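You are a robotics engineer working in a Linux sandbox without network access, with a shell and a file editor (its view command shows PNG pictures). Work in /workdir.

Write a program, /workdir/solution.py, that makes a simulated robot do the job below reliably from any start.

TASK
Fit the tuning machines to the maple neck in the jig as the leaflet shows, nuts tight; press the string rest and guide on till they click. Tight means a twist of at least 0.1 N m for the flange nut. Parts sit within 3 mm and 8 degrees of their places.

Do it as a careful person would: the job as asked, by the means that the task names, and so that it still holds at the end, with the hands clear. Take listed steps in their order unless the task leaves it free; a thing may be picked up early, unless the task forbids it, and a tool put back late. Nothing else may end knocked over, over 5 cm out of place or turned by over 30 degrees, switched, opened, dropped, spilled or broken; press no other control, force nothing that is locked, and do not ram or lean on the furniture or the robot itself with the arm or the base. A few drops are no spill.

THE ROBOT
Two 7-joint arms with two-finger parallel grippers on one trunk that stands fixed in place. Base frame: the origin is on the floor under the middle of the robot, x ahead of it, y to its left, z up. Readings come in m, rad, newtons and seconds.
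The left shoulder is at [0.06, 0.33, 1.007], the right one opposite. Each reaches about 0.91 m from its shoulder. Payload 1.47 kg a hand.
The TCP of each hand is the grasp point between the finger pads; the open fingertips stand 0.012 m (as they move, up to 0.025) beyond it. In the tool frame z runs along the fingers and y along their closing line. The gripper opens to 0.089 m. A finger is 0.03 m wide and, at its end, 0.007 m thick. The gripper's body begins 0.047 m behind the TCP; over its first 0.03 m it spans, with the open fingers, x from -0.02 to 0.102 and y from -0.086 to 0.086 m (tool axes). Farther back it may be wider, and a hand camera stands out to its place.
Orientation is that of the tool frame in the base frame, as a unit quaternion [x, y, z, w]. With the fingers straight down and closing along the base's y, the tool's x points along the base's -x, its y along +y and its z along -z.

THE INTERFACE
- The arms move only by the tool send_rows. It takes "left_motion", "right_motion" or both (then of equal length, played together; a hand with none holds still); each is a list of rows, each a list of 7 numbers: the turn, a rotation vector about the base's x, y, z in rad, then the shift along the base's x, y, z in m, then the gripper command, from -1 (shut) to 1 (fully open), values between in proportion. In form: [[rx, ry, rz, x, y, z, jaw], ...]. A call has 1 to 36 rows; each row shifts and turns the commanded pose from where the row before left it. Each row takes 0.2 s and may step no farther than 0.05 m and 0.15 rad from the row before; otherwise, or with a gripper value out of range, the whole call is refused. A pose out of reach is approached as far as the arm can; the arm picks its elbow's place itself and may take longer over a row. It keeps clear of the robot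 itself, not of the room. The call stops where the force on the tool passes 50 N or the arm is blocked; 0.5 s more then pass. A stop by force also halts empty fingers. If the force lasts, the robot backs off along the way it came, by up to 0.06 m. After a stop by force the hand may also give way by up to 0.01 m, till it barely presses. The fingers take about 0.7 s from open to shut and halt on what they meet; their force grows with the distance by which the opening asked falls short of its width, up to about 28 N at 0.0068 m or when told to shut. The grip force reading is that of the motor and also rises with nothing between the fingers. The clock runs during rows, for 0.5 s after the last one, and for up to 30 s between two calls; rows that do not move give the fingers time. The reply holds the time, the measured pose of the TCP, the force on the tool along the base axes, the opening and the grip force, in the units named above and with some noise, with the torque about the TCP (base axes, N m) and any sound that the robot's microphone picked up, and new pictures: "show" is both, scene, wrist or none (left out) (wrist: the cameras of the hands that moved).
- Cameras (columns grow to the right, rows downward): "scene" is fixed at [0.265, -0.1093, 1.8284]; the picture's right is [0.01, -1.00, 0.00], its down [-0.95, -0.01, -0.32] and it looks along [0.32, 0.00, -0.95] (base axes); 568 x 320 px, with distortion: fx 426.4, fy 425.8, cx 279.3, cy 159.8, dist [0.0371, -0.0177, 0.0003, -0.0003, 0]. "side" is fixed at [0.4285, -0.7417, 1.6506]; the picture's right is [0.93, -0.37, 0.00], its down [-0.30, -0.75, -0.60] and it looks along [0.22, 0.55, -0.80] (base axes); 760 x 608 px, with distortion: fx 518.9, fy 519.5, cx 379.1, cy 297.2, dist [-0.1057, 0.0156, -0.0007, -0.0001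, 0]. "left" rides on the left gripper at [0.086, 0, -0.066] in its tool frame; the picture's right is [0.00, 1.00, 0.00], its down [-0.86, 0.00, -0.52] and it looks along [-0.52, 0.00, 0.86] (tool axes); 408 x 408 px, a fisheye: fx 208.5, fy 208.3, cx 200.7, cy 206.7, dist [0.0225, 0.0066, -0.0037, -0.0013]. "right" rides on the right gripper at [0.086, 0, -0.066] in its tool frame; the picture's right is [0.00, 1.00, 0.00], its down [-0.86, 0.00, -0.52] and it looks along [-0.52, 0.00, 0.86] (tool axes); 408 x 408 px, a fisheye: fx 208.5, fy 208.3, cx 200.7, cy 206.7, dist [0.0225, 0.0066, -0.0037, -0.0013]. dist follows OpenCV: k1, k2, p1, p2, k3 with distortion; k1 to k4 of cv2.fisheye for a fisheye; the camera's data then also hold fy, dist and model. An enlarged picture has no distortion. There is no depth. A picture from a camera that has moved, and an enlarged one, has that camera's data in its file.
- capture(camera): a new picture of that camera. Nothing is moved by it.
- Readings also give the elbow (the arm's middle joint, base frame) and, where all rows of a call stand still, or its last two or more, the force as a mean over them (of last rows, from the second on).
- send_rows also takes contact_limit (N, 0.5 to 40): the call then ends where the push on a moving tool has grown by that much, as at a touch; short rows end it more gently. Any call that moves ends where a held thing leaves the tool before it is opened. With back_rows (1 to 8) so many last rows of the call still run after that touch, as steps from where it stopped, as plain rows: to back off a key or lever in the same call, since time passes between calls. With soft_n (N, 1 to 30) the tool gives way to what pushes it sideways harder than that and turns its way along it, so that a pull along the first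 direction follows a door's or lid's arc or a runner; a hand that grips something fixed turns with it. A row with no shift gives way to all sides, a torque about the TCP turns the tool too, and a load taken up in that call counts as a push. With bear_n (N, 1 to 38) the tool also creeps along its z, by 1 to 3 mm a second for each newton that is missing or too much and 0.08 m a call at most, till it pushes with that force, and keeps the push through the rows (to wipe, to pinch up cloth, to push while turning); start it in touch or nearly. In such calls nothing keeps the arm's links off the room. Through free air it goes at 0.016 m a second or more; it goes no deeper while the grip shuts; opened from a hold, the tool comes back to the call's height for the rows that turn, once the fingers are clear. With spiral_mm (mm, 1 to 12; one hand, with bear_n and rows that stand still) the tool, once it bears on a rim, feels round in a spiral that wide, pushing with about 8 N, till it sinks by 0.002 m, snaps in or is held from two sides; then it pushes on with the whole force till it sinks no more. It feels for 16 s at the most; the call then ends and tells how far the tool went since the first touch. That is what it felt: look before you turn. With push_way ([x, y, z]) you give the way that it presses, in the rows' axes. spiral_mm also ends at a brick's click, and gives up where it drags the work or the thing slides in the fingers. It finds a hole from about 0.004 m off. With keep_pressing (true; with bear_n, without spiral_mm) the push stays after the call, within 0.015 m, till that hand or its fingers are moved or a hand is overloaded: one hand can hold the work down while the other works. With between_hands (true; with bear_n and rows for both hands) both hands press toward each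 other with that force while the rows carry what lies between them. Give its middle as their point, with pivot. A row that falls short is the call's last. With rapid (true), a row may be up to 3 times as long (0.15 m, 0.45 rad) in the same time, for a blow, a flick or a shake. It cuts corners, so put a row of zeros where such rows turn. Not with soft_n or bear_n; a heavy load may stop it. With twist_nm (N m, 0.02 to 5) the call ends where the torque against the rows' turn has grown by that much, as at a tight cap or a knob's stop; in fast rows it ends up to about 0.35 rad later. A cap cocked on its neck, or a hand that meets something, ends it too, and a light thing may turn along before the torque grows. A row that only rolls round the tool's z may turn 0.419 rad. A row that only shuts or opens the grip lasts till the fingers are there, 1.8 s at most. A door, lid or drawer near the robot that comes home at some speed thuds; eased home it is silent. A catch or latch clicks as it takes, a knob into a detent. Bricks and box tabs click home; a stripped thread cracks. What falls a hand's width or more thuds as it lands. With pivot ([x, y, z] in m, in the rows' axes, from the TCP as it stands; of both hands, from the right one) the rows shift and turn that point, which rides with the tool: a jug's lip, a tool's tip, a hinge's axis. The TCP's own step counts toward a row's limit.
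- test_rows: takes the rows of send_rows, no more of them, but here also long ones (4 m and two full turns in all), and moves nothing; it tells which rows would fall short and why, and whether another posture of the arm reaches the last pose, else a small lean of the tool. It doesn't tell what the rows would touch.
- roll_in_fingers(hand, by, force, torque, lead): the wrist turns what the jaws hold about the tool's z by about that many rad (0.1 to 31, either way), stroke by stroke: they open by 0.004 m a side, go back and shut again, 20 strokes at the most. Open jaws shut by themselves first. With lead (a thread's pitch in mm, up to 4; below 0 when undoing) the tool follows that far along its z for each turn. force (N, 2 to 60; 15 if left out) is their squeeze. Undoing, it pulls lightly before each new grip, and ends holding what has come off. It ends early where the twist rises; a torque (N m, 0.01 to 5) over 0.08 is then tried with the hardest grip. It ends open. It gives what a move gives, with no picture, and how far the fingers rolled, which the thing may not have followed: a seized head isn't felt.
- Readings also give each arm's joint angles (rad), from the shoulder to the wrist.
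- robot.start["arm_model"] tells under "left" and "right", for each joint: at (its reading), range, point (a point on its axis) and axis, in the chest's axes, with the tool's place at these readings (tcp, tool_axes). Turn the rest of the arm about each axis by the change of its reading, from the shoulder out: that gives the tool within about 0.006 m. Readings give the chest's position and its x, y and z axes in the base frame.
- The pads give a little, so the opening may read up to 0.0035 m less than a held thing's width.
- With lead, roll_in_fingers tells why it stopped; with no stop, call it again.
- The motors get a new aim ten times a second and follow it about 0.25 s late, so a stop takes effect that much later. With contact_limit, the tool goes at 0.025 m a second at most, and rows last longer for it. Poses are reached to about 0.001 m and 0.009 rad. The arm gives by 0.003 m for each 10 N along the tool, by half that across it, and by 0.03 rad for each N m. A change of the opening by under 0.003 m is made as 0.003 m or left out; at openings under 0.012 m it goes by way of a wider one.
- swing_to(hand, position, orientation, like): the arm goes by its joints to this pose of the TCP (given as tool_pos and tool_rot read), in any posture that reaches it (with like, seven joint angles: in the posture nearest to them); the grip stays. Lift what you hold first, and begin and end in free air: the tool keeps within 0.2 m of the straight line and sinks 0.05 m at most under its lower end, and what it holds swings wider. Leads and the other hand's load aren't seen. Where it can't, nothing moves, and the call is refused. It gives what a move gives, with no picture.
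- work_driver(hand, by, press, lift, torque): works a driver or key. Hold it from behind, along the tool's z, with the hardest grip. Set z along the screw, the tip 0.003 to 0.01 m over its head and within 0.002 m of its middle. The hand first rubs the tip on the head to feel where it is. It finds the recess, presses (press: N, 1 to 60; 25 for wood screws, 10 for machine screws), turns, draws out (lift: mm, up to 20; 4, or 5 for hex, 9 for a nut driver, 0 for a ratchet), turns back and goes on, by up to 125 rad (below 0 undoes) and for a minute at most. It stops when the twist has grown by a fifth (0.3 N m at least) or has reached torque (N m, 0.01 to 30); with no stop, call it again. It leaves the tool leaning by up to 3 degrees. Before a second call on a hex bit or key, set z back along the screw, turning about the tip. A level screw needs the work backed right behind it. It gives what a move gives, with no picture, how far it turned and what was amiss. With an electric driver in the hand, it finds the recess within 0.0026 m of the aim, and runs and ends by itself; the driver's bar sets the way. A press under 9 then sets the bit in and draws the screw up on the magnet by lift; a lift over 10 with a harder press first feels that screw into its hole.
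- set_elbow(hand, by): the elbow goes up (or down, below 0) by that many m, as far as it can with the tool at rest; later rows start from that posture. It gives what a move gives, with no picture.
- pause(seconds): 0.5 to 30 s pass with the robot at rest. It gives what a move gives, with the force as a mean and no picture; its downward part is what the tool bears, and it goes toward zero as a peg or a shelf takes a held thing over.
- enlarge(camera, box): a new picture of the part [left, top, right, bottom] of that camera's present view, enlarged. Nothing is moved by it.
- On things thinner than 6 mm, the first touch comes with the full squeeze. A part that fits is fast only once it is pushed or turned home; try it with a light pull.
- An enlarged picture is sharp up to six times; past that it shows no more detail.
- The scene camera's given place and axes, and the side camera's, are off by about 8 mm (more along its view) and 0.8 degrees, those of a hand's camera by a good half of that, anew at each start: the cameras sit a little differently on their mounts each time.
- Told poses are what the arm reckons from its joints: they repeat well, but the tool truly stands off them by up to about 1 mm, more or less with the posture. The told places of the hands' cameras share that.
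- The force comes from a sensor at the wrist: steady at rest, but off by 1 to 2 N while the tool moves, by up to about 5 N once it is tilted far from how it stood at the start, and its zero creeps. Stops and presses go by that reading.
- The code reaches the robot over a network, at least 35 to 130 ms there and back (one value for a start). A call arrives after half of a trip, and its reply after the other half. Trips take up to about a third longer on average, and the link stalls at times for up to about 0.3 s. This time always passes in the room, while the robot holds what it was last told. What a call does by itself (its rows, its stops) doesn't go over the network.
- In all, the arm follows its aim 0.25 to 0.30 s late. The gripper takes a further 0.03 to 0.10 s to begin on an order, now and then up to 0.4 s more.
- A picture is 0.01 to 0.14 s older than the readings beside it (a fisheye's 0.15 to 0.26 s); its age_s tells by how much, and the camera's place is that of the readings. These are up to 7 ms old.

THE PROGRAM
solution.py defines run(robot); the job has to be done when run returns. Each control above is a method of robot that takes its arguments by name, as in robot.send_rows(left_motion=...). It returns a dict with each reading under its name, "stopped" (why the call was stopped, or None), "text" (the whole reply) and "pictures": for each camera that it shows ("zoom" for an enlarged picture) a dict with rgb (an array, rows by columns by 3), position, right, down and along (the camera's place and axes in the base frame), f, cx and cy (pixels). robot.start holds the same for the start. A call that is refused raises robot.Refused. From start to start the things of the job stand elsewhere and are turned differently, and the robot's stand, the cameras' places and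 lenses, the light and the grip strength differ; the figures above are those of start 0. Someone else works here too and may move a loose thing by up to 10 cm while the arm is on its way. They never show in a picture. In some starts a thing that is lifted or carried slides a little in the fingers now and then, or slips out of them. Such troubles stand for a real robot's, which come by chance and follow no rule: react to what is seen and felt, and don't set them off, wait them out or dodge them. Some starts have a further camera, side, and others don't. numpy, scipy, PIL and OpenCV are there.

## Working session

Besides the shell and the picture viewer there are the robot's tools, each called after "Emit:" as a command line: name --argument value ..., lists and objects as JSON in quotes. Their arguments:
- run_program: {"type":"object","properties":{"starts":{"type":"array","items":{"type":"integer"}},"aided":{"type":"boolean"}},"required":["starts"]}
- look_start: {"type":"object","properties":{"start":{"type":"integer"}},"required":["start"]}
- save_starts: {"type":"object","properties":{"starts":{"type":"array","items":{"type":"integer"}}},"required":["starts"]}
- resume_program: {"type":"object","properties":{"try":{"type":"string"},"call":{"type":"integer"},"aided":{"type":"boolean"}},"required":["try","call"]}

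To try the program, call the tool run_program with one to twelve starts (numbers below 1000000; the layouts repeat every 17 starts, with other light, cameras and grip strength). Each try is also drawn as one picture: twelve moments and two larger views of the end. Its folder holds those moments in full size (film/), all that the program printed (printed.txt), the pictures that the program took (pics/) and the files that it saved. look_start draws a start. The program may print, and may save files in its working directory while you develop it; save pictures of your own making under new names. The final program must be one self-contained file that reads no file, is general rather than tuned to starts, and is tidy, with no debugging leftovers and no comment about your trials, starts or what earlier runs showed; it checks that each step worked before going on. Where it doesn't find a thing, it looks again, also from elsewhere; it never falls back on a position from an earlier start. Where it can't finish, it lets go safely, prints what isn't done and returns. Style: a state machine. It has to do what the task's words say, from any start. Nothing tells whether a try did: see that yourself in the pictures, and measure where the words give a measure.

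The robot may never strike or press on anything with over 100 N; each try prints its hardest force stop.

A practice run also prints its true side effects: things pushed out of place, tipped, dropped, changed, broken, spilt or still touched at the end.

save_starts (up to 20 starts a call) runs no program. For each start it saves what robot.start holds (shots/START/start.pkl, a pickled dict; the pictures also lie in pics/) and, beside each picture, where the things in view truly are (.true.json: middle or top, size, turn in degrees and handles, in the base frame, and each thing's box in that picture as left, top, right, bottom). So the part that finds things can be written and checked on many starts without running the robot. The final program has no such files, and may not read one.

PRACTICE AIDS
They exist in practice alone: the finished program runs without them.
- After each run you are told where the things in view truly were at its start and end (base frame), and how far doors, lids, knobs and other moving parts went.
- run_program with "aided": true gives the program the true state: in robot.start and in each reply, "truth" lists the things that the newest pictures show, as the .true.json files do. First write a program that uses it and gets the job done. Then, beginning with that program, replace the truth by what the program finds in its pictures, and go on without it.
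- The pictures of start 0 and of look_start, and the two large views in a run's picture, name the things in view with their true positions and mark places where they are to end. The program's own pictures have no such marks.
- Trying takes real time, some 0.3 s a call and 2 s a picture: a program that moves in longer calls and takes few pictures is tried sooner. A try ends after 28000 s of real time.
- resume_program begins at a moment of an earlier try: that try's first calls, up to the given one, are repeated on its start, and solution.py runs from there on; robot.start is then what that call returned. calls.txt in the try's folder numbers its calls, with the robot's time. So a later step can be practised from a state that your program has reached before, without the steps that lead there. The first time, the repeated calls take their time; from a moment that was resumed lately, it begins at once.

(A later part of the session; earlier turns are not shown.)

```bash
cd /workdir; for f in e13.py e14.py e15.py e17.py ba2.py e4.py e5.py tab.py; do echo "#### $f"; cat $f; done; ls shots/5 shots/5/pics
```

```text
#### e13.py
def run(robot):
    global TEXT
    TEXT=0
    L,R,jig=setup5(robot)
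    head=jig.raised(26*MM)
    g=Pose(vec(395.9,127.2,762),turn('z',93.9)@turn('x',90))
    grasp=Pose([*g.p[:2],0.761+0.0238],pointing(3.9))
    L.grip(0.052)
    L.move(Pose([*L.aim.p[:2],0.88],L.aim.R),grasp.raised(0.09),grasp.raised(0.01),hold=2); L.settle(grasp,0.5*MM,3); L.grip(0); rep(L,'grip'); full(L)
    inhand=L.pose.inverse()@g; inhand.p[1]=0
    L.move(L.aim.raised(0.05),hold=4); full(L)
    spot=np.array([0.44,0.0,0.90])
    A=pointing(-90,-45); A=Pose(spot-A@inhand.p,A)
    L.move(Pose(A.p,pointing(-90)),A,hold=3); rep(L,'A')
    spot=L.pose(inhand.p)
    Rb=turn('x',45)@pointing(180)
    B=Pose(spot-Rb@vec(z=26)+vec(1.5),Rb)
    R.grip(0.018)
    R.move(Pose(B(vec(z=-50)),Rb),hold=2)
    R.move(Pose(B(vec(z=-20)),Rb),step=0.01,hold=4); rep(R,'B-20')
    R.move(B,step=0.005,contact_limit=3); rep(R,'B'); print((R.pose.p-B.p)*1e3)
    R.grip(0); L.look(spot,0.03); L.grip(0.056)
    R.move(Pose(R.aim(vec(z=-60)),R.aim.R),step=0.015)
    L.move(Pose([0.42,0.25,0.98],pointing(-90)))
    inhand=Pose(vec(z=26),np.diag([1,-1,-1]))
    slot=head@Pose(vec(1.2,-97.5,6))
    goal=Pose(vec(569.8,-88.7,838.3),pointing(180))
    R.move(Pose([*R.aim.p[:2],0.92],pointing(180)),goal.raised(0.05),goal.raised(0.016),hold=5)
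    R.look(slot(vec(z=12)),0.035)
    y=0
    for i in range(6):
        g=goal.shifted(vec(y=y))
        R.settle(g.raised(7*MM),0.4*MM,2); 
        R.move(g.raised(-3*MM),step=0.002,contact_limit=3); rep(R,'down'); d=(R.pose.p-goal.p)*1e3; print(d)
        if d[2]<2.6: break
        y=d[1]+(0.5 if d[2]>5 else -0.5)
    R.look(slot(vec(z=8)),0.03)
    for f in (8,14,20,26,32,38):
        R.send([],hold=5,bear_n=f,soft_n=2); rep(R,f); print((R.pose.p-goal.p)*1e3); full(R); R.resync()
        if 'snap' in R.reading['text']: print([k for k in R.reading if not k.startswith(('left','right'))]); break
    R.move(R.aim.raised(0.001)); R.grip(0.016); R.move(R.aim.raised(0.02),hold=4)
    v=R.look(slot(vec(z=8)),0.03)
    r=robot.capture(camera='right')
    for t in r['truth']:
        if 'rest' in t['name']: print(t)
#### e14.py
def run(robot):
    global TEXT
    TEXT=0
    L,R,jig=setup5(robot)
    L.jaw=-1
    head=jig.raised(26*MM)
    R.grip(0); rep(R,'R grip'); rep(L,'L'); full(R)
    L.grip(0.056); rep(L,'L open')
    R.move(Pose(R.aim(vec(z=-60)),R.aim.R),step=0.015); rep(R,'back')
    L.move(Pose([0.42,0.25,0.98],pointing(-90)))
    inhand=Pose(vec(z=26),np.diag([1,-1,-1]))
    slot=head@Pose(vec(0.6,-98.1,6))
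    goal=slot@Pose(vec(z=6))@inhand.inverse()
    goal=Pose(goal.p,pointing(180))
    R.move(Pose([*R.aim.p[:2],0.92],pointing(180)),goal.raised(0.05),goal.raised(0.016),hold=5)
    v=R.look(slot(vec(z=12)),0.035)
    p,s=locate(v,REST,[v.tool@inhand],3*MM,FREE[:,[0,1,2,5]]); print(v.tool.inverse()@p,s)
    slot,s=locate(v,SLOT,[slot],2*MM,PLANAR); print(head.inverse()@slot,s); show(v,(REST,p),(SLOT,slot))
    inhand=v.tool.inverse()@p
    goal=Pose(slot(vec(z=6))-goal.R@inhand.p,goal.R)
    R.settle(goal.raised(6.5*MM),0.3*MM); rep(R,'above')
    R.move(goal.raised(-2*MM),step=0.002,contact_limit=3); rep(R,'down'); print((R.pose.p-goal.p)*1e3); full(R)
    R.look(slot(vec(z=8)),0.03)
    R.send([],hold=6,bear_n=8); rep(R,8); print((R.pose.p-goal.p)*1e3); full(R); R.resync()
    R.grip(0.016); R.move(R.aim.raised(0.02),hold=4)
    v=R.look(slot(vec(z=8)),0.03); g=refine([v],REST,slot@Pose(vec(z=7)),LEVEL); show(v,(REST,g)); print(slot.inverse()@g)
    R.grip(0)
    top=Pose(slot.p+vec(z=12+24.4),pointing(180))
    R.settle(top.raised(0.004),0.5*MM); R.move(top.raised(-0.002),step=0.003,contact_limit=3); rep(R,'touch'); print((R.pose.p-top.p)*1e3)
    for f in (8,14,20,26,32,38):
        R.send([],hold=5,bear_n=f); rep(R,f); print((R.pose.p-top.p)*1e3); full(R); R.resync()
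        if 'snap' in R.reading['text']: print([k for k in R.reading if not k.startswith(('left','right'))]); break
    R.move(top.raised(0.02)); R.grip(0.022); R.wait()
    v=R.look(slot(vec(z=8)),0.03); g=refine([v],REST,slot@Pose(vec(z=6)),LEVEL); show(v,(REST,g)); print(slot.inverse()@g)
#### e15.py
def run(robot):
    global TEXT
    TEXT=0
    L,R,jig=setup5(robot)
    R.jaw=-1
    head=jig.raised(26*MM)
    slot=head@Pose(vec(1.4,-97.5,6))
    goal=Pose(vec(567.6,-88.1,838.3),pointing(180))
    y=-0.6
    for i in range(6):
        g=goal.shifted(vec(y=y))
        R.settle(g.raised(7*MM),0.4*MM,2); 
        R.move(g.raised(-2*MM),step=0.002,contact_limit=3); rep(R,'down'); d=(R.pose.p-goal.p)*1e3; print(d)
        if d[2]<2.8: break
        y=d[1]+(0.5 if d[2]>5 else -0.5)
    R.look(slot(vec(z=8)),0.03)
    for f in (8,14,20,26):
        R.send([],hold=5,bear_n=f,soft_n=2); rep(R,f); print((R.pose.p-goal.p)*1e3); full(R); R.resync()
        if 'snap' in R.reading['text']: print([k for k in R.reading if not k.startswith(('left','right'))]); break
    R.move(R.aim.raised(0.001)); R.grip(0.016); R.move(R.aim.raised(0.02),hold=4)
    v=R.look(slot(vec(z=8)),0.03)
    R.grip(0)
    top=Pose(slot.p+vec(z=12+24.4),pointing(180))
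    R.settle(top.raised(0.006),0.7*MM); R.move(top.raised(-0.002),step=0.003,contact_limit=3); rep(R,'touch'); print((R.pose.p-top.p)*1e3)
    for f in (8,14,20,26,32,38):
        R.send([],hold=5,bear_n=f,soft_n=2); rep(R,f); print((R.pose.p-top.p)*1e3); full(R); R.resync()
        if 'snap' in R.reading['text']: print([k for k in R.reading if not k.startswith(('left','right'))]); break
    R.move(top.raised(0.02)); R.grip(0.022); R.wait()
    v=R.look(slot(vec(z=8)),0.03)
#### e17.py
def d(a,t):
    print(t,'miss',((a.pose.p-a.aim.p)*1e3).round(1),(rotvec(a.pose.R@a.aim.R.T)*57.3).round(1),a.read('force'),a.reading['stopped'] or '')
def run(robot):
    L,R,jig=setup5(robot)
    print(L.pose)
    L.send([],hold=4); d(L,'still')
    L.move(L.aim.raised(0.01),hold=4); d(L,'up')
    L.move(L.aim.raised(0.02),hold=4); d(L,'up')
    top=Pose(vec(569.1,-57.9,835.9),pointing(180))
    L.resync(); L.grip(0)
    L.move(top.raised(0.02),hold=4); d(L,'back')
    for opt in (dict(bear_n=30),dict(bear_n=30,soft_n=2)):
        L.resync()
        L.move(top.raised(0.005),hold=4); d(L,'near')
        L.move(top.raised(-0.003),step=0.003,contact_limit=3); d(L,'touch')
        L.send([],hold=6,**opt); d(L,'bear')
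        L.wait(0.5); d(L,'wait')
        L.wait(2); d(L,'wait')
        L.move(L.aim.raised(0.01),hold=4); d(L,'up')
        L.wait(2); d(L,'wait')
        L.move(L.aim.raised(0.01),hold=4); d(L,'up')
        L.move(L.aim.shifted(vec(-40)),hold=4); d(L,'side')
        L.move(L.aim.shifted(vec(40)),hold=4); d(L,'side')
#### ba2.py
from ba import *
d='runs/007_start5'
H=np.array([[0.436+a*0.024,0.008+b*0.040,0.786] for a in(-1,1) for b in(-1,0,1)])
from scipy.ndimage import map_coordinates
def holes(p):
    g=cv2.GaussianBlur(p['rgb'][...,0].astype(np.float32),(0,0),0.7); out=[]
    for h in H:
        c=h.copy()
        for rng in(0.004,0.004,0.002,0.001):
            a=np.linspace(0,2*np.pi,48,endpoint=False); u=np.c_[np.cos(a),np.sin(a),0*a]; r=0.005+np.linspace(-rng,rng,41)
            uv=proj(p,(c+u[:,None]*r[None,:,None]).reshape(-1,3),c5).reshape(48,41,2)
            I=map_coordinates(g,[uv[...,1],uv[...,0]],order=1); G=np.gradient(I,axis=1)
            w=np.clip(G-0.5*G.max(1,keepdims=True),0,None)+1e-9; rr=(w*r).sum(1)/w.sum(1)
            s=least_squares(lambda x:(rr-x[2]-u[:,:2]@x[:2])/1e-4,[0,0,0.005],loss='cauchy').x; c[:2]+=s[:2]
        out.append(proj(p,c,c5)[0])
    p['rad']=s[2]
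    return np.array(out)
c5=np.load('cal5.npy')
for pre in 'bc':
  V=[load(f'{d}/{pre}{k}') for k in range(15)]
  for p in V:
    p['uv']=holes(p); p['C0']=p['C'].copy(); p['f0']=p['f']
    Rm=np.array([[0,1,0],[-0.855,0,-0.5187],[-0.5187,0,0.855]]).T
    p['Rt']=p['R']@Rm.T; p['C1']=p['tp']+p['Rt']@[0.0864,0,-0.0666]
  print(np.array([(p['C0']-p['C1'])*1000 for p in V]).T.round(1),np.array([p['rad'] for p in V])*1000)
  for key in('C1','C0'):
   for usef in (1,0):
    for p in V: p['C']=p[key]
    def res(x):
        for p in V: p['f']=p['f0']*(1+usef*x[6])
        return np.r_[np.concatenate([(proj(p,x[7:].reshape(6,3),x[:6])-p['uv']).ravel() for p in V]),x[6]*0.001]
    s=least_squares(res,np.r_[np.zeros(7),H.ravel()],x_scale=0.001)
    Q=s.x[7:].reshape(6,3)
    print(key,usef,s.x[:3]*1000, np.degrees(s.x[3:6]),s.x[6].round(4),'rms',np.sqrt(np.mean(s.fun**2)).round(2),Q.mean(0),((Q[2,1]-Q[0,1])/2).round(5),(Q[3,0]-Q[0,0]).round(5))
print(res(s.x)[:-1].reshape(15,12).round(1))
#### e4.py
def run(robot):
    x=X(robot); h='left'
    x.go('right',[0.40,-0.40,1.05])
    goy(x,h,[0.57,-0.10,0.9],90)
    for w in(0.0889,0.07,0.055,0.042,0.03,0.022,0.014,0.009,0.0):
        x.go(h,[0.57,-0.10,0.806],down(90),w=w,hold=5)
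        x.go(h,[0.57,-0.10,0.780],step=0.0008,contact_limit=3); x.rep(h,'touch')
        x.r=robot.pause(seconds=1); x.rep(h,'   ')
    print(x.r['text'])
    x.go(h,[0.57,-0.10,0.83],hold=4); x.rep(h,'up')
    j=x.jaw[h]
    for i in range(4): x.rows(h,[[0,0,0,0,0,0,j]]*2); x.rep(h,'still')
    for i in range(5): x.rows(h,[[0,0,0,0.0002,0,0,j]]+[[0,0,0,0,0,0,j]]*3); x.rep(h,'0.2mm')
    x.rows(h,[[0,0,0,0,0.04,0,j]]*2); x.rep(h,'fast')
    x.rows(h,[[0,0,0,0,0,0,j]]*4); x.rep(h,'still')
    x.rows(h,[[0,0,0,0,-0.04,0,j]]*2); x.rep(h,'fast')
    x.rows(h,[[0,0,0,0,0,0,j]]*4); x.rep(h,'still')
    x.go(h,[0.57,-0.10,0.78],step=0.005,contact_limit=3); x.rep(h,'touch fast'); print(x.r['text'])
    for i in range(3): x.rows(h,[[0,0,0,0,0,0,j]]*3); x.rep(h,'still')
    for i in range(5): x.rows(h,[[0,0,0,0,0,-0.001,j]]+[[0,0,0,0,0,0,j]]*3); x.rep(h,'push1')
    x.go(h,[0.57,-0.10,0.83],hold=4); x.rep(h,'up')
    print(robot.test_rows(left_motion=[[0,0,0,0.2,0,0,j]]))
    x.zoom(h,[150,230,258,338],'f0'); x.go(h,w=0.014,hold=5); x.zoom(h,[150,230,258,338],'f1');x.cap(h,'f2')
#### e5.py
def run(robot):
    x=X(robot); h='left'
    x.go('right',[0.40,-0.40,1.05])
    cmd=x.pos(h).copy(); Rc=x.rot(h)
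    def mv(d,n,hold=3,rv=(0,0,0),**k):
        nonlocal cmd,Rc
        d=np.array(d)*1e-3; rv=np.radians(rv); x.rows(h,[[*(rv/n),*(d/n),-0.5]]*n+[[0]*6+[-0.5]]*hold,**k); cmd=cmd+d; Rc=Rot.from_rotvec(rv)*Rc
        return np.r_[(x.pos(h)-cmd)*1e3,np.degrees((x.rot(h)*Rc.inv()).as_rotvec())].round(1).tolist()
    print(mv([170,-230,-200],12,rv=(0,0,90)))
    for st,n in[(0.3,1),(0.6,1),(1.2,1),(2,1),(4,1),(5,5),(10,5),(20,5)]:
        print('z',st,n)
        for sg in (-1,-1,-1,1,1,1): print('   ',mv([0,0,sg*st],n))
    for st,n in[(0.3,1),(0.6,1),(1.2,1),(3,1)]:
        print('x',st,n)
        for sg in (-1,-1,-1,1,1,1): print('   ',mv([sg*st,0,0],n))
    print('yaw')
    for k in range(6): print('   ',mv([0,0,0],1,rv=(0,0,0.2)))
    for n in(4,10,20):
      print('contact',n)
      for sg in (-1,-1,1,1): print('   ',mv([0,0,sg*12],n,contact_limit=3))
#### tab.py
import json,glob,pickle,numpy as np
for i in range(17):
    th={}
    for f in glob.glob(f'shots/{i}/pics/*.true.json'):
        for t in json.load(open(f))['things']:
            th[(t['name'],tuple(t['centre']))]=t
    d=pickle.load(open(f'shots/{i}/start.pkl','rb'))
    print('==',i,list(d['pictures']),d['left_tool_pos'],d['right_tool_pos'], d['chest position'])
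    b=[t for t in th.values() if t['name']=='neck kit board'][0]
    a=np.radians(b['yaw']); R=np.array([[np.cos(a),-np.sin(a)],[np.sin(a),np.cos(a)]])
    print(' board',b['centre'],b['yaw'],b['size'])
    for k in sorted(th):
        t=th[k]
        if t is b: continue
        p=R.T@(np.array(t['centre'][:2])-b['centre'][:2])
        if i<4 or t['name'] not in('flange nut','tuning machine') or t['tilt']: print('   ',t['name'],t['centre'],'loc',p.round(3),(t['yaw']-b['yaw']+180)%360-180,t['tilt'],t['size'],t['foot_top_z'])
shots/5:
pics
start.pkl

shots/5/pics:
000_left.json
000_left.png
000_left.true.json
000_right.json
000_right.png
000_right.true.json
000_scene.json
000_scene.png
000_scene.true.json
000_side.json
000_side.png
000_side.true.json
```

```bash
cd /workdir; python3 tab.py | head -150 | cut -c1-170
```

```text
== 0 ['scene', 'right', 'left', 'side'] [0.3989, 0.235, 1.0647] [0.3734, -0.1189, 1.0688] [-0.0001, -0.0001, 1.0072]
 board [0.665, -0.14, 0.76] -90.0 [0.92, 0.27, 0.021]
    bone string rest [0.531, 0.172, 0.762] loc [-0.312 -0.134] -118.0 90 [0.006, 0.042, 0.012] [0.759, 0.765]
    flange nut [0.554, 0.227, 0.763] loc [-0.367 -0.111] 169.0 0 [0.018, 0.018, 0.008] [0.759, 0.767]
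    flange nut [0.567, 0.27, 0.763] loc [-0.41  -0.098] 51.0 0 [0.018, 0.018, 0.008] [0.759, 0.767]
    flange nut [0.587, 0.153, 0.763] loc [-0.293 -0.078] 52.0 0 [0.018, 0.018, 0.008] [0.759, 0.767]
    flange nut [0.613, 0.198, 0.763] loc [-0.338 -0.052] 34.0 0 [0.018, 0.018, 0.008] [0.759, 0.767]
    flange nut [0.613, 0.244, 0.763] loc [-0.384 -0.052] 17.0 0 [0.018, 0.018, 0.008] [0.759, 0.767]
    flange nut [0.613, 0.29, 0.763] loc [-0.43  -0.052] 0.0 0 [0.018, 0.018, 0.008] [0.759, 0.767]
    maple neck [0.587, -0.273, 0.784] loc [ 0.133 -0.078] 0.0 0 [0.624, 0.074, 0.026] [0.771, 0.796]
    string guide [0.596, 0.111, 0.765] loc [-0.251 -0.069] -83.0 0 [0.012, 0.012, 0.012] [0.759, 0.77]
    tuning machine [0.666, 0.127, 0.781] loc [-0.267  0.001] -125.0 0 [0.022, 0.048, 0.044] [0.759, 0.803]
    tuning machine [0.669, 0.271, 0.781] loc [-0.411  0.004] -75.0 0 [0.022, 0.048, 0.044] [0.759, 0.803]
    tuning machine [0.682, 0.189, 0.781] loc [-0.329  0.017] 9.0 0 [0.022, 0.048, 0.044] [0.759, 0.803]
    tuning machine [0.752, 0.139, 0.781] loc [-0.279  0.087] 3.0 0 [0.022, 0.048, 0.044] [0.759, 0.803]
    tuning machine [0.752, 0.205, 0.781] loc [-0.345  0.087] -8.0 0 [0.022, 0.048, 0.044] [0.759, 0.803]
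    tuning machine [0.752, 0.276, 0.781] loc [-0.416  0.087] 6.0 0 [0.022, 0.048, 0.044] [0.759, 0.803]
== 1 ['scene', 'right', 'left', 'side'] [0.4206, 0.1948, 1.0193] [0.3695, -0.13, 1.083] [0.0, -0.0001, 1.007]
 board [0.465, -0.14, 0.76] -90.0 [0.92, 0.27, 0.021]
    bone string rest [0.333, 0.129, 0.762] loc [-0.269 -0.132] -96.0 90 [0.006, 0.042, 0.012] [0.759, 0.765]
    flange nut [0.343, 0.181, 0.763] loc [-0.321 -0.122] -94.0 0 [0.018, 0.018, 0.008] [0.759, 0.767]
    flange nut [0.351, 0.245, 0.763] loc [-0.385 -0.114] -34.0 0 [0.018, 0.018, 0.008] [0.759, 0.767]
    flange nut [0.4, 0.283, 0.763] loc [-0.423 -0.065] 172.0 0 [0.018, 0.018, 0.008] [0.759, 0.767]
    flange nut [0.42, 0.14, 0.763] loc [-0.28  -0.045] 103.0 0 [0.018, 0.018, 0.008] [0.759, 0.767]
    flange nut [0.5, 0.157, 0.763] loc [-0.297  0.035] -49.0 0 [0.018, 0.018, 0.008] [0.759, 0.767]
    flange nut [0.514, 0.328, 0.758] loc [-0.468  0.049] 142.0 36 [0.018, 0.018, 0.008] [0.748, 0.769]
    maple neck [0.387, -0.273, 0.784] loc [ 0.133 -0.078] 0.0 0 [0.624, 0.074, 0.026] [0.771, 0.796]
    string guide [0.387, 0.132, 0.765] loc [-0.272 -0.078] 0.0 0 [0.012, 0.012, 0.012] [0.759, 0.77]
    tuning machine [0.412, 0.19, 0.781] loc [-0.33  -0.053] 71.0 0 [0.022, 0.048, 0.044] [0.759, 0.803]
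    tuning machine [0.479, 0.215, 0.781] loc [-0.355  0.014] 177.0 0 [0.022, 0.048, 0.044] [0.759, 0.803]
    tuning machine [0.482, 0.254, 0.781] loc [-0.394  0.017] -4.0 0 [0.022, 0.048, 0.044] [0.759, 0.803]
    tuning machine [0.488, 0.092, 0.781] loc [-0.232  0.023] 117.0 0 [0.022, 0.048, 0.044] [0.759, 0.803]
    tuning machine [0.561, 0.222, 0.781] loc [-0.362  0.096] -120.0 0 [0.022, 0.048, 0.044] [0.759, 0.803]
    tuning machine [0.564, 0.291, 0.781] loc [-0.431  0.099] 84.0 0 [0.022, 0.048, 0.044] [0.759, 0.803]
== 2 ['scene', 'right', 'left', 'side'] [0.4079, 0.4362, 1.0818] [0.4603, -0.0515, 1.0063] [0.0, -0.0001, 1.007]
 board [0.465, -0.04, 0.76] -90.0 [0.92, 0.27, 0.021]
    bone string rest [0.417, 0.225, 0.762] loc [-0.265 -0.048] 126.0 90 [0.006, 0.042, 0.012] [0.759, 0.765]
    flange nut [0.348, 0.265, 0.763] loc [-0.305 -0.117] 65.0 0 [0.018, 0.018, 0.008] [0.759, 0.767]
    flange nut [0.363, 0.414, 0.763] loc [-0.454 -0.102] 87.0 0 [0.018, 0.018, 0.008] [0.759, 0.767]
    flange nut [0.367, 0.324, 0.763] loc [-0.364 -0.098] 68.0 0 [0.018, 0.018, 0.008] [0.759, 0.767]
    flange nut [0.367, 0.37, 0.763] loc [-0.41  -0.098] 51.0 0 [0.018, 0.018, 0.008] [0.759, 0.767]
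    flange nut [0.413, 0.298, 0.763] loc [-0.338 -0.052] 34.0 0 [0.018, 0.018, 0.008] [0.759, 0.767]
    flange nut [0.413, 0.344, 0.763] loc [-0.384 -0.052] 17.0 0 [0.018, 0.018, 0.008] [0.759, 0.767]
    maple neck [0.387, -0.173, 0.784] loc [ 0.133 -0.078] 0.0 0 [0.624, 0.074, 0.026] [0.771, 0.796]
    string guide [0.555, 0.19, 0.765] loc [-0.23  0.09] 94.0 0 [0.012, 0.012, 0.012] [0.759, 0.77]
    tuning machine [0.478, 0.361, 0.781] loc [-0.401  0.013] 112.0 0 [0.022, 0.048, 0.044] [0.759, 0.803]
    tuning machine [0.491, 0.257, 0.781] loc [-0.297  0.026] 113.0 0 [0.022, 0.048, 0.044] [0.759, 0.803]
    tuning machine [0.508, 0.185, 0.781] loc [-0.225  0.043] -162.0 0 [0.022, 0.048, 0.044] [0.759, 0.803]
    tuning machine [0.552, 0.24, 0.781] loc [-0.28   0.087] 3.0 0 [0.022, 0.048, 0.044] [0.759, 0.803]
    tuning machine [0.552, 0.377, 0.781] loc [-0.417  0.087] 6.0 0 [0.022, 0.048, 0.044] [0.759, 0.803]
    tuning machine [0.553, 0.326, 0.781] loc [-0.366  0.088] 93.0 0 [0.022, 0.048, 0.044] [0.759, 0.803]
== 3 ['scene', 'right', 'left', 'side'] [0.3987, 0.2352, 1.1078] [0.3727, -0.1207, 1.0987] [0.0001, -0.0001, 1.0072]
 board [0.565, -0.14, 0.76] -90.0 [0.92, 0.27, 0.021]
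    bone string rest [0.462, 0.08, 0.762] loc [-0.22  -0.103] 148.0 90 [0.006, 0.042, 0.012] [0.759, 0.765]
    flange nut [0.448, 0.171, 0.763] loc [-0.311 -0.117] -136.0 0 [0.018, 0.018, 0.008] [0.759, 0.767]
    flange nut [0.483, 0.272, 0.763] loc [-0.412 -0.082] -53.0 0 [0.018, 0.018, 0.008] [0.759, 0.767]
    flange nut [0.515, 0.158, 0.763] loc [-0.298 -0.05 ] -83.0 0 [0.018, 0.018, 0.008] [0.759, 0.767]
    flange nut [0.529, 0.205, 0.763] loc [-0.345 -0.036] -22.0 0 [0.018, 0.018, 0.008] [0.759, 0.767]
    flange nut [0.598, 0.306, 0.763] loc [-0.446  0.033] 134.0 0 [0.018, 0.018, 0.008] [0.759, 0.767]
    flange nut [0.607, 0.252, 0.763] loc [-0.392  0.042] -101.0 0 [0.018, 0.018, 0.008] [0.759, 0.767]
    maple neck [0.487, -0.273, 0.784] loc [ 0.133 -0.078] 0.0 0 [0.624, 0.074, 0.026] [0.771, 0.796]
    string guide [0.679, 0.071, 0.765] loc [-0.211  0.114] -140.0 0 [0.012, 0.012, 0.012] [0.759, 0.77]
    tuning machine [0.535, 0.274, 0.781] loc [-0.414 -0.03 ] -8.0 0 [0.022, 0.048, 0.044] [0.759, 0.803]
    tuning machine [0.543, 0.11, 0.781] loc [-0.25  -0.022] -69.0 0 [0.022, 0.048, 0.044] [0.759, 0.803]
    tuning machine [0.574, 0.182, 0.781] loc [-0.322  0.009] -78.0 0 [0.022, 0.048, 0.044] [0.759, 0.803]
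    tuning machine [0.628, 0.206, 0.781] loc [-0.346  0.063] -11.0 0 [0.022, 0.048, 0.044] [0.759, 0.803]
    tuning machine [0.652, 0.14, 0.781] loc [-0.28   0.087] 3.0 0 [0.022, 0.048, 0.044] [0.759, 0.803]
    tuning machine [0.683, 0.275, 0.781] loc [-0.415  0.118] -66.0 0 [0.022, 0.048, 0.044] [0.759, 0.803]
== 4 ['scene', 'right', 'left', 'side'] [0.4196, 0.3309, 1.0644] [0.4518, -0.1002, 1.0368] [0.0, 0.0, 1.0069]
 board [0.465, -0.09, 0.76] -90.0 [0.92, 0.27, 0.021]
    bone string rest [0.352, 0.125, 0.762] loc [-0.215 -0.113] 99.0 90 [0.006, 0.042, 0.012] [0.759, 0.765]
    maple neck [0.387, -0.223, 0.784] loc [ 0.133 -0.078] 0.0 0 [0.624, 0.074, 0.026] [0.771, 0.796]
    string guide [0.505, 0.184, 0.765] loc [-0.274  0.04 ] 110.0 0 [0.012, 0.012, 0.012] [0.759, 0.77]
== 5 ['scene', 'right', 'left', 'side'] [0.3985, 0.2346, 1.101] [0.4982, -0.0958, 1.0475] [-0.0001, -0.0002, 1.0071]
 board [0.515, -0.09, 0.76] -90.0 [0.92, 0.27, 0.021]
    bone string rest [0.396, 0.128, 0.762] loc [-0.218 -0.119] -84.0 90 [0.006, 0.042, 0.012] [0.759, 0.765]
    maple neck [0.437, -0.223, 0.784] loc [ 0.133 -0.078] 0.0 0 [0.624, 0.074, 0.026] [0.771, 0.796]
    string guide [0.437, 0.182, 0.765] loc [-0.272 -0.078] 0.0 0 [0.012, 0.012, 0.012] [0.759, 0.77]
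== 6 ['scene', 'right', 'left', 'side'] [0.3812, 0.3125, 1.069] [0.3857, -0.0696, 1.0947] [0.0001, -0.0, 1.0069]
 board [0.615, -0.04, 0.76] -90.0 [0.92, 0.27, 0.021]
    bone string rest [0.54, 0.188, 0.765] loc [-0.228 -0.075] 0.0 0 [0.006, 0.042, 0.012] [0.759, 0.77]
    flange nut [0.473, 0.282, 0.759] loc [-0.322 -0.142] 133.0 41 [0.018, 0.018, 0.008] [0.748, 0.77]
    maple neck [0.537, -0.173, 0.784] loc [ 0.133 -0.078] 0.0 0 [0.624, 0.074, 0.026] [0.771, 0.796]
    string guide [0.653, 0.219, 0.765] loc [-0.259  0.038] 164.0 0 [0.012, 0.012, 0.012] [0.759, 0.77]
== 7 ['scene', 'right', 'left', 'side'] [0.3515, 0.1716, 1.1091] [0.4311, -0.1682, 1.0474] [-0.0, -0.0001, 1.007]
 board [0.565, -0.14, 0.76] -90.0 [0.92, 0.27, 0.021]
    bone string rest [0.694, 0.091, 0.762] loc [-0.231  0.129] 125.0 90 [0.006, 0.042, 0.012] [0.759, 0.765]
    maple neck [0.487, -0.273, 0.784] loc [ 0.133 -0.078] 0.0 0 [0.624, 0.074, 0.026] [0.771, 0.796]
    string guide [0.487, 0.11, 0.765] loc [-0.25  -0.078] -159.0 0 [0.012, 0.012, 0.012] [0.759, 0.77]
== 8 ['scene', 'right', 'left', 'side'] [0.4231, 0.1864, 1.0269] [0.3757, -0.1105, 1.1032] [-0.0002, 0.0001, 1.007]
 board [0.565, -0.14, 0.76] -90.0 [0.92, 0.27, 0.021]
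    bone string rest [0.435, 0.124, 0.762] loc [-0.264 -0.13 ] -134.0 90 [0.006, 0.042, 0.012] [0.759, 0.765]
    maple neck [0.487, -0.273, 0.784] loc [ 0.133 -0.078] 0.0 0 [0.624, 0.074, 0.026] [0.771, 0.796]
    string guide [0.618, 0.069, 0.765] loc [-0.209  0.053] 18.0 0 [0.012, 0.012, 0.012] [0.759, 0.77]
== 9 ['scene', 'right', 'left', 'side'] [0.4333, 0.312, 1.0025] [0.4556, -0.0808, 1.0473] [-0.0, -0.0, 1.0071]
 board [0.615, -0.09, 0.76] -90.0 [0.92, 0.27, 0.021]
    bone string rest [0.54, 0.138, 0.765] loc [-0.228 -0.075] 0.0 0 [0.006, 0.042, 0.012] [0.759, 0.77]
    flange nut [0.474, 0.298, 0.759] loc [-0.388 -0.141] 4.0 48 [0.018, 0.018, 0.008] [0.749, 0.77]
    maple neck [0.537, -0.223, 0.784] loc [ 0.133 -0.078] 0.0 0 [0.624, 0.074, 0.026] [0.771, 0.796]
    string guide [0.632, 0.116, 0.765] loc [-0.206  0.017] 27.0 0 [0.012, 0.012, 0.012] [0.759, 0.77]
== 10 ['scene', 'right', 'left', 'side'] [0.3865, 0.3682, 1.0575] [0.4627, -0.0146, 1.0667] [-0.0001, -0.0002, 1.0068]
 board [0.515, -0.04, 0.76] -90.0 [0.92, 0.27, 0.021]
    bone string rest [0.465, 0.173, 0.762] loc [-0.213 -0.05 ] -95.0 90 [0.006, 0.042, 0.012] [0.759, 0.765]
    maple neck [0.437, -0.173, 0.784] loc [ 0.133 -0.078] 0.0 0 [0.624, 0.074, 0.026] [0.771, 0.796]
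    string guide [0.541, 0.172, 0.765] loc [-0.212  0.026] 5.0 0 [0.012, 0.012, 0.012] [0.759, 0.77]
== 11 ['scene', 'right', 'left', 'side'] [0.4018, 0.2307, 1.0762] [0.4423, -0.1361, 1.0248] [0.0, -0.0001, 1.007]
 board [0.565, -0.09, 0.76] -90.0 [0.92, 0.27, 0.021]
    bone string rest [0.453, 0.146, 0.762] loc [-0.236 -0.112] 91.0 90 [0.006, 0.042, 0.012] [0.759, 0.765]
    maple neck [0.487, -0.223, 0.784] loc [ 0.133 -0.078] 0.0 0 [0.624, 0.074, 0.026] [0.771, 0.796]
    string guide [0.65, 0.128, 0.765] loc [-0.218  0.085] -30.0 0 [0.012, 0.012, 0.012] [0.759, 0.77]
== 12 ['scene', 'right', 'left', 'side'] [0.4624, 0.2678, 1.0321] [0.4474, -0.1173, 1.0443] [0.0001, 0.0, 1.0071]
 board [0.515, -0.09, 0.76] -90.0 [0.92, 0.27, 0.021]
    bone string rest [0.53, 0.118, 0.762] loc [-0.208  0.015] 160.0 90 [0.006, 0.042, 0.012] [0.759, 0.765]
    flange nut [0.371, 0.273, 0.758] loc [-0.363 -0.144] 135.0 33 [0.018, 0.018, 0.008] [0.748, 0.769]
    maple neck [0.437, -0.223, 0.784] loc [ 0.133 -0.078] 0.0 0 [0.624, 0.074, 0.026] [0.771, 0.796]
    string guide [0.554, 0.162, 0.765] loc [-0.252  0.039] 26.0 0 [0.012, 0.012, 0.012] [0.759, 0.77]
== 13 ['scene', 'right', 'left', 'side'] [0.4437, 0.2968, 1.0479] [0.3843, -0.0764, 1.0663] [0.0001, -0.0, 1.0071]
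 board [0.515, -0.14, 0.76] -90.0 [0.92, 0.27, 0.021]
    bone string rest [0.531, 0.076, 0.762] loc [-0.216  0.016] 142.0 90 [0.006, 0.042, 0.012] [0.759, 0.765]
    maple neck [0.437, -0.273, 0.784] loc [ 0.133 -0.078] 0.0 0 [0.624, 0.074, 0.026] [0.771, 0.796]
    string guide [0.486, 0.096, 0.765] loc [-0.236 -0.029] -138.0 0 [0.012, 0.012, 0.012] [0.759, 0.77]
== 14 ['scene', 'right', 'left', 'side'] [0.3928, 0.2448, 1.1028] [0.4271, -0.1774, 1.0095] [0.0, -0.0, 1.007]
 board [0.515, -0.14, 0.76] -90.0 [0.92, 0.27, 0.021]
    bone string rest [0.399, 0.122, 0.762] loc [-0.262 -0.116] 107.0 90 [0.006, 0.042, 0.012] [0.759, 0.765]
    maple neck [0.437, -0.273, 0.784] loc [ 0.133 -0.078] 0.0 0 [0.624, 0.074, 0.026] [0.771, 0.796]
    string guide [0.465, 0.114, 0.765] loc [-0.254 -0.05 ] 106.0 0 [0.012, 0.012, 0.012] [0.759, 0.77]
== 15 ['scene', 'right', 'left', 'side'] [0.414, 0.2877, 1.0927] [0.4548, -0.0868, 1.0355] [0.0001, 0.0002, 1.0071]
 board [0.615, -0.09, 0.76] -90.0 [0.92, 0.27, 0.021]
    bone string rest [0.729, 0.128, 0.762] loc [-0.218  0.114] -3.0 90 [0.006, 0.042, 0.012] [0.759, 0.765]
    maple neck [0.537, -0.223, 0.784] loc [ 0.133 -0.078] 0.0 0 [0.624, 0.074, 0.026] [0.771, 0.796]
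    string guide [0.554, 0.11, 0.765] loc [-0.2   -0.061] 89.0 0 [0.012, 0.012, 0.012] [0.759, 0.77]
== 16 ['scene', 'right', 'left', 'side'] [0.4277, 0.3027, 1.1093] [0.3893, -0.0415, 1.0693] [-0.0001, 0.0002, 1.0069]
 board [0.565, -0.04, 0.76] -90.0 [0.92, 0.27, 0.021]
    bone string rest [0.49, 0.188, 0.765] loc [-0.228 -0.075] 0.0 0 [0.006, 0.042, 0.012] [0.759, 0.77]
    maple neck [0.487, -0.173, 0.784] loc [ 0.133 -0.078] 0.0 0 [0.624, 0.074, 0.026] [0.771, 0.796]
    string guide [0.551, 0.168, 0.765] loc [-0.208 -0.014] -116.0 0 [0.012, 0.012, 0.012] [0.759, 0.77]
```

View /workdir/start0/pics/000_side.png

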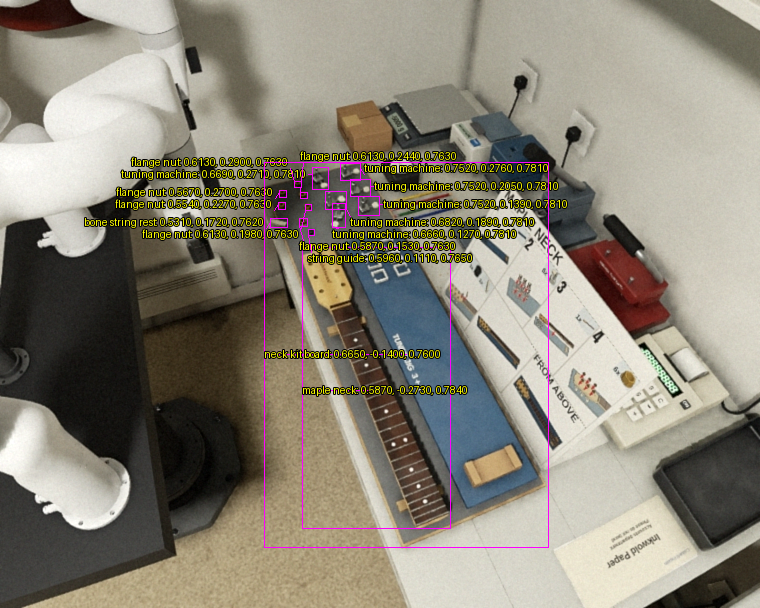

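```bash
cd /workdir; python3 mont.py /tmp/m.jpg 6 0.6 $(for i in 0 1 2 3 4 5 6 7 8 9 10 11 12 13 14 15 16; do echo shots/$i/pics/000_left.png; done); cat mont.py; ls runs; ls runs/029*/ runs/013*/ | head -80
```

```text
import sys
from PIL import Image
# mont.py out cols scale files...
out,cols,sc=sys.argv[1],int(sys.argv[2]),float(sys.argv[3]); ims=[Image.open(f).convert('RGB') for f in sys.argv[4:]]
ims=[i.resize((int(i.width*sc),int(i.height*sc)),Image.LANCZOS) for i in ims]
w=max(i.width for i in ims);h=max(i.height for i in ims)
W=Image.new('RGB',(w*cols,h*((len(ims)+cols-1)//cols)))
for k,i in enumerate(ims): W.paste(i,((k%cols)*w,(k//cols)*h))
W.save(out)
002_start0
003_start6
004_start0
005_start5
006_start5
007_start5
008_start5
009_start5
010_start5
011_start5
012_start5
013_start5
014_start5
015_start5
016_start5
017_start5
018_start5
019_start5
020_start5
021_start5
022_start5
023_start5
024_start5
025_start5
026_start5
027_start5
028_start5
029_start5
runs/013_start5/:
calls.txt
film
film.png
o002.jpg
o004.jpg
o006.jpg
o008.jpg
o010.jpg
o012.jpg
o013.jpg
pics
printed.txt
solution.py
v001.jpg
v001.pkl
v002.jpg
v002.pkl
v003.jpg
v003.pkl
v004.jpg
v004.pkl
v005.jpg
v005.pkl
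v006.jpg
v006.pkl
v007.jpg
v007.pkl
v008.jpg
v008.pkl
v009.jpg
v009.pkl
v010.jpg
v010.pkl
v011.jpg
v011.pkl
v012.jpg
v012.pkl
v013.jpg
v013.pkl

runs/029_start5/:
calls.txt
film
film.png
o002.jpg
o003.jpg
pics
printed.txt
solution.py
v001.jpg
v001.pkl
v002.jpg
v002.pkl
v003.jpg
v003.pkl
v004.jpg
v004.pkl
```

View /tmp/m.jpg

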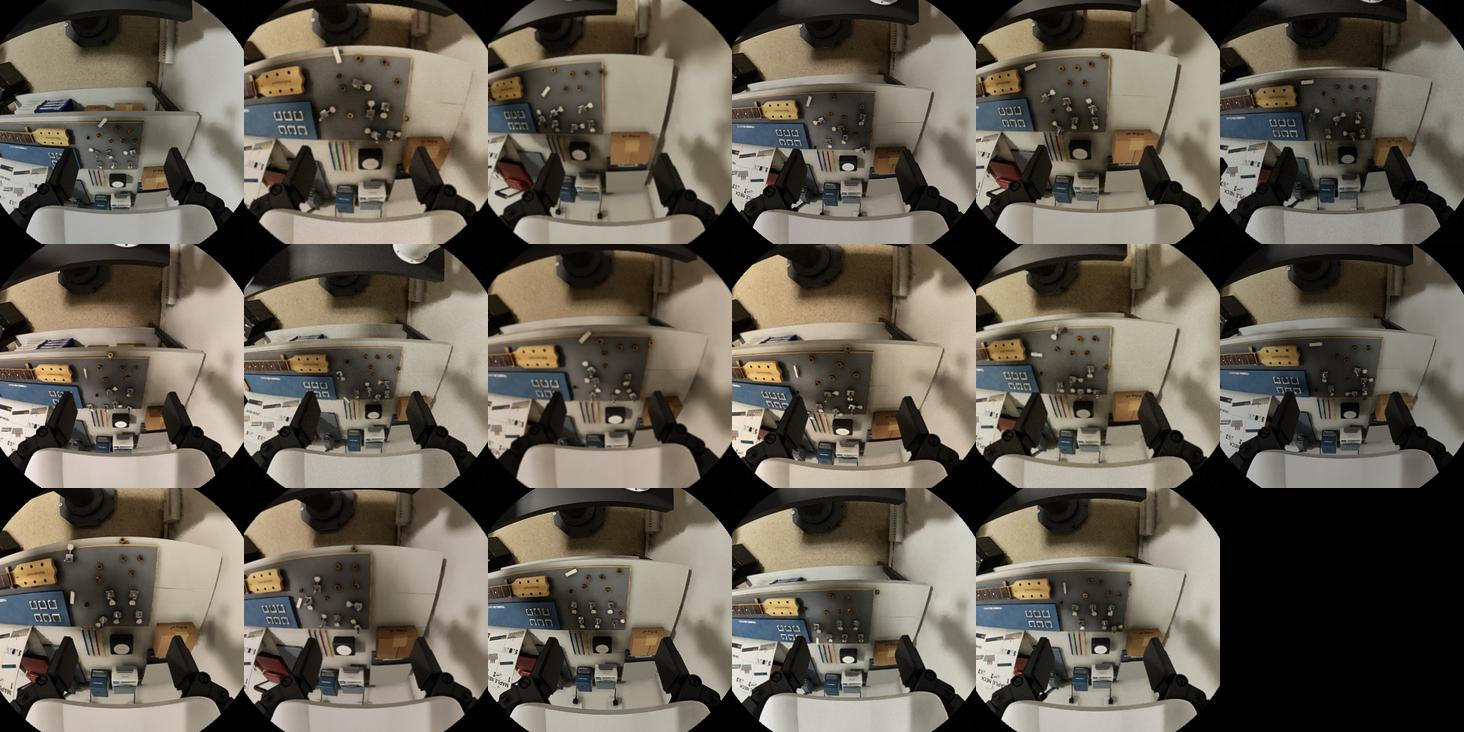

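```bash
cd /workdir; python3 mont.py /tmp/m2.jpg 6 0.6 $(for i in 0 1 2 3 4 5 6 7 8 9 10 11 12 13 14 15 16; do echo shots/$i/pics/000_right.png; done); cat runs/029*/printed.txt | cut -c1-200 | head -50; cat runs/018*/printed.txt | cut -c1-300 | head -30;  cat runs/019*/printed.txt | cut -c1-200 | head -40
```

```text
nut <[467.6, 214.1, 759.0] yaw 2.6 tilt 0.0> 0.8353397440594008
at t246 <[467.8, 214.1, 785.9] yaw 152.7 F [-0.3, 0.1, -0.1] T [-0.02, -0.06, 0.0] w 22.0 0.0 
grip t248 <[467.8, 214.1, 785.9] yaw 152.7 F [-0.3, 0.1, -0.3] T [-0.02, -0.05, -0.01] w 13.9 22.6 
<[544.8, 9.8, 825.4] yaw 0.1 tilt 0.2> <[544.8, 9.7, 825.4] yaw 0.0 tilt 0.2> <[545.1, 8.9, 800.0] yaw -0.2 tilt 0.0> 0.8225537799289274 0.3355274502896014
above t261 <[545.5, 9.0, 846.9] yaw -29.7 F [-0.3, 0.1, -0.3] T [-0.02, -0.05, 0.0] w 13.9 22.8 
down t263 <[545.5, 9.1, 832.9] yaw -29.7 F [-0.3, 0.0, -0.1] T [0.02, -0.08, 0.0] w 13.9 23.0 
[0.6395 0.2436 6.0003]
stroke t266 <[545.3, 9.7, 832.0] yaw -68.4 F [-0.6, 0.3, 1.6] T [-0.01, 0.04, 0.01] w 13.9 22.3 
  regrip t272 <[545.9, 10.1, 832.0] yaw -128.4 F [-0.4, 0.1, -0.2] T [-0.02, -0.09, 0.0] w 13.9 23.2 
stroke t275 <[545.3, 10.4, 831.3] yaw -68.7 F [-1.8, -0.9, -0.3] T [-0.06, 0.01, 0.01] w 13.9 22.8 
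  regrip t281 <[546.0, 10.4, 831.1] yaw -128.6 F [-0.4, -0.1, 0.0] T [0.02, -0.06, 0.01] w 13.9 22.7 
stroke t285 <[545.8, 10.5, 830.6] yaw -68.4 F [-0.5, -0.3, -0.2] T [-0.02, -0.06, 0.01] w 13.9 23.1 
stroke t295 <[545.8, 10.6, 829.4] yaw -68.5 F [-2.3, 1.0, -0.4] T [0.03, 0.06, 0.02] w 13.9 23.3 
stroke t305 <[545.5, 10.6, 829.0] yaw -68.7 F [-1.6, 0.2, -0.2] T [0.01, 0.02, 0.01] w 13.9 22.9 
stroke t315 <[545.5, 10.3, 828.9] yaw -68.2 F [-0.4, -0.3, -0.2] T [0.02, 0.02, 0.0] w 13.9 23.0 
stroke t326 <[545.7, 10.7, 827.3] yaw -68.4 F [0.1, -0.1, 0.0] T [-0.02, 0.0, 0.0] w 13.9 22.5 
stroke t336 <[545.8, 9.8, 826.5] yaw -68.6 F [-0.8, -1.7, -0.3] T [-0.06, -0.01, 0.0] w 13.9 22.8 
stroke t343 <[545.6, 9.7, 827.2] yaw -160.0 F [-0.3, 0.3, 0.0] T [-0.04, -0.03, -0.16] w 14.5 22.2 
    stopped in row 3 (left hand): the torque grew by the amount asked; the commanded pose is now the measured one
rest t344 <[545.6, 9.7, 827.2] yaw -159.9 F [-0.5, 0.3, -0.2] T [-0.08, -0.02, -0.08] w 13.9 22.6 
<[545.4, 9.5, 800.0] yaw 48.4 tilt 0.0> 0.7337801664571145
nut <[417.3, 227.8, 759.0] yaw 54.9 tilt 0.0> 0.8617959007618796
Traceback (most recent call last):
  File "solution.py", line 528, in run
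    L.move((g@hold).raised(0.012)); L.settle(g@hold,0.5*MM,3); rep(L,'at')
                                    ~~~~~~~~^^^^^^^^^^^^^^^^^
  File "solution.py", line 433, in settle
    self.send([goal.raised(2 * MM), goal], hold=2)
    ~~~~~~~~~^^^^^^^^^^^^^^^^^^^^^^^^^^^^^^^^^^^^^
  File "solution.py", line 392, in send
    self.reading = self.robot.send_rows(**{f'{self.side}_motion': rows}, **options)
                   ~~~~~~~~~~~~~~~~~~~~^^^^^^^^^^^^^^^^^^^^^^^^^^^^^^^^^^^^^^^^^^^^
Refused: row 1 steps farther than a row can; nothing moved
roll t419 <[544.8, 9.5, 828.6] yaw 40.1 F [0.2, 0.2, -0.4] T [-0.04, 0.02, 0.0] w 22.9 0.0 
    fingers rolled: 18.658 | strokes: 8 | stopped: the twist at the wrist rose to the torque asked for
clock: 418.7
left_tool_pos: [0.5448, 0.0095, 0.8286]
left_tool_rot: [-0.343, 0.939, -0.009, -0.001]
left_force: [0.2, 0.2, -0.4]
left_mean force: [0.13, 0.16, -0.38]
left_wrist_torque: [-0.04, 0.02, 0.0]
left_width: 0.0229
left_gripper_force: 0.0
left_joint angles: [0.131, 0.583, 0.529, 1.745, -0.349, 0.895, -1.637]
left_elbow: [0.2539, 0.2779, 1.2271]
right_tool_pos: [0.4206, -0.3505, 1.0215]
right_tool_rot: [0.707, 0.708, -0.001, 0.002]
right_force: [0.2, -0.2, 0.1]
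right_mean force: [0.16, -0.24, 0.12]
right_wrist_torque: [0.03, 0.03, 0.0]
right_width: 0.0661
right_gripper_force: 0.1
right_joint angles: [0.194, -0.408, -0.211, 2.274, -0.091, 1.267, -1.545]
right_elbow: [-0.0059, -0.354, 1.296]
chest position: [-0.0001, -0.0002, 1.0071]
chest axes: [[1.0, 0.0, 0.0], [0.0, 1.0, 0.0], [0.0, 0.0, 1.0]]
fingers rolled: 18.658
strokes: 8
stopped: the twist at the wrist rose to the torque asked for {'stopped': 'the twist at the wrist rose to the torque asked for', 'clock': 418.7, 'fingers rolled': 18.658, 'strokes': 8, 'pictures': {}}
<[545.5, 9.4, 800.1] yaw 7.5 tilt 0.0> 0.5223524856361433
roll t453 <[544.9, 9.3, 828.6] yaw 87.4 F [-0.3, 0.3, -0.5] T [-0.03, -0.05, 0.01] w 22.3 0.0 
    fingers rolled: 3.089 | strokes: 4 | stopped: the twist at the wrist rose to the torque asked for
 {'stopped': 'the twist at the wrist rose to the torque asked for', 'clock': 453.4, 'fingers rolled': 3.089, 'strokes': 4, 'pictures': {}}
grip t423 <[545.5, 9.6, 827.7] yaw 37.4 F [0.0, 0.4, -0.4] T [-0.05, 0.0, 0.07] w 14.8 22.9 
35.5 t424 <[545.7, 9.7, 827.7] yaw 35.7 F [0.4, -0.1, -0.3] T [0.02, -0.03, 0.17] w 14.8 22.2 
33.5 t426 <[545.8, 9.7, 827.7] yaw 33.5 F [0.1, 0.1, -0.2] T [-0.05, -0.02, 0.22] w 15.1 23.1 
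31.5 t427 <[545.9, 9.7, 827.7] yaw 31.7 F [0.4, 0.1, -0.2] T [-0.07, -0.01, 0.19] w 15.1 22.9 
29.5 t428 <[545.8, 9.6, 827.7] yaw 29.7 F [-0.4, 0.2, -0.1] T [0.01, 0.0, 0.19] w 15.7 22.8 
27.5 t429 <[545.8, 9.6, 827.7] yaw 27.7 F [0.0, 0.1, -0.4] T [0.04, -0.02, 0.14] w 15.7 22.7 
25.5 t431 <[545.9, 9.6, 827.7] yaw 25.5 F [-0.3, 0.4, 2.0] T [0.06, 0.0, 0.1] w 15.7 22.7 
23.5 t432 <[545.9, 9.6, 827.7] yaw 23.7 F [0.1, 0.1, 0.3] T [-0.08, -0.01, 0.16] w 15.9 22.9 
21.5 t433 <[546.0, 9.6, 827.7] yaw 21.6 F [1.2, 1.5, -0.3] T [-0.04, -0.05, 0.14] w 15.9 23.0 
19.5 t434 <[545.9, 9.4, 827.6] yaw 19.6 F [-0.3, 0.6, -0.3] T [0.06, -0.01, 0.06] w 15.9 23.2 
17.5 t436 <[545.9, 9.3, 827.6] yaw 17.7 F [-0.1, 0.1, -0.3] T [0.05, -0.02, 0.08] w 15.9 22.9 
15.5 t437 <[546.0, 9.3, 827.6] yaw 15.5 F [-0.2, 0.1, -0.6] T [0.06, -0.03, 0.08] w 15.9 22.9 
13.5 t438 <[546.0, 9.3, 827.6] yaw 13.6 F [0.2, -0.2, -0.4] T [-0.09, -0.06, 0.08] w 15.9 22.7 
11.5 t439 <[546.0, 9.3, 827.6] yaw 11.6 F [0.1, -0.1, -0.4] T [0.03, -0.04, 0.04] w 15.9 22.7 
9.5 t441 <[546.0, 9.2, 827.6] yaw 9.6 F [-0.5, 0.3, -0.3] T [-0.01, -0.03, 0.1] w 15.9 22.8 
7.5 t442 <[546.0, 9.2, 827.6] yaw 7.6 F [0.1, 0.1, -0.6] T [0.0, -0.03, 0.03] w 15.9 23.0 
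5.5 t443 <[546.0, 9.2, 827.6] yaw 5.5 F [0.1, -0.2, -0.5] T [0.02, -0.02, 0.03] w 15.9 23.3 
<[545.5, 9.4, 799.9] yaw 11.6 tilt 0.0> 0.7795104852078673
```

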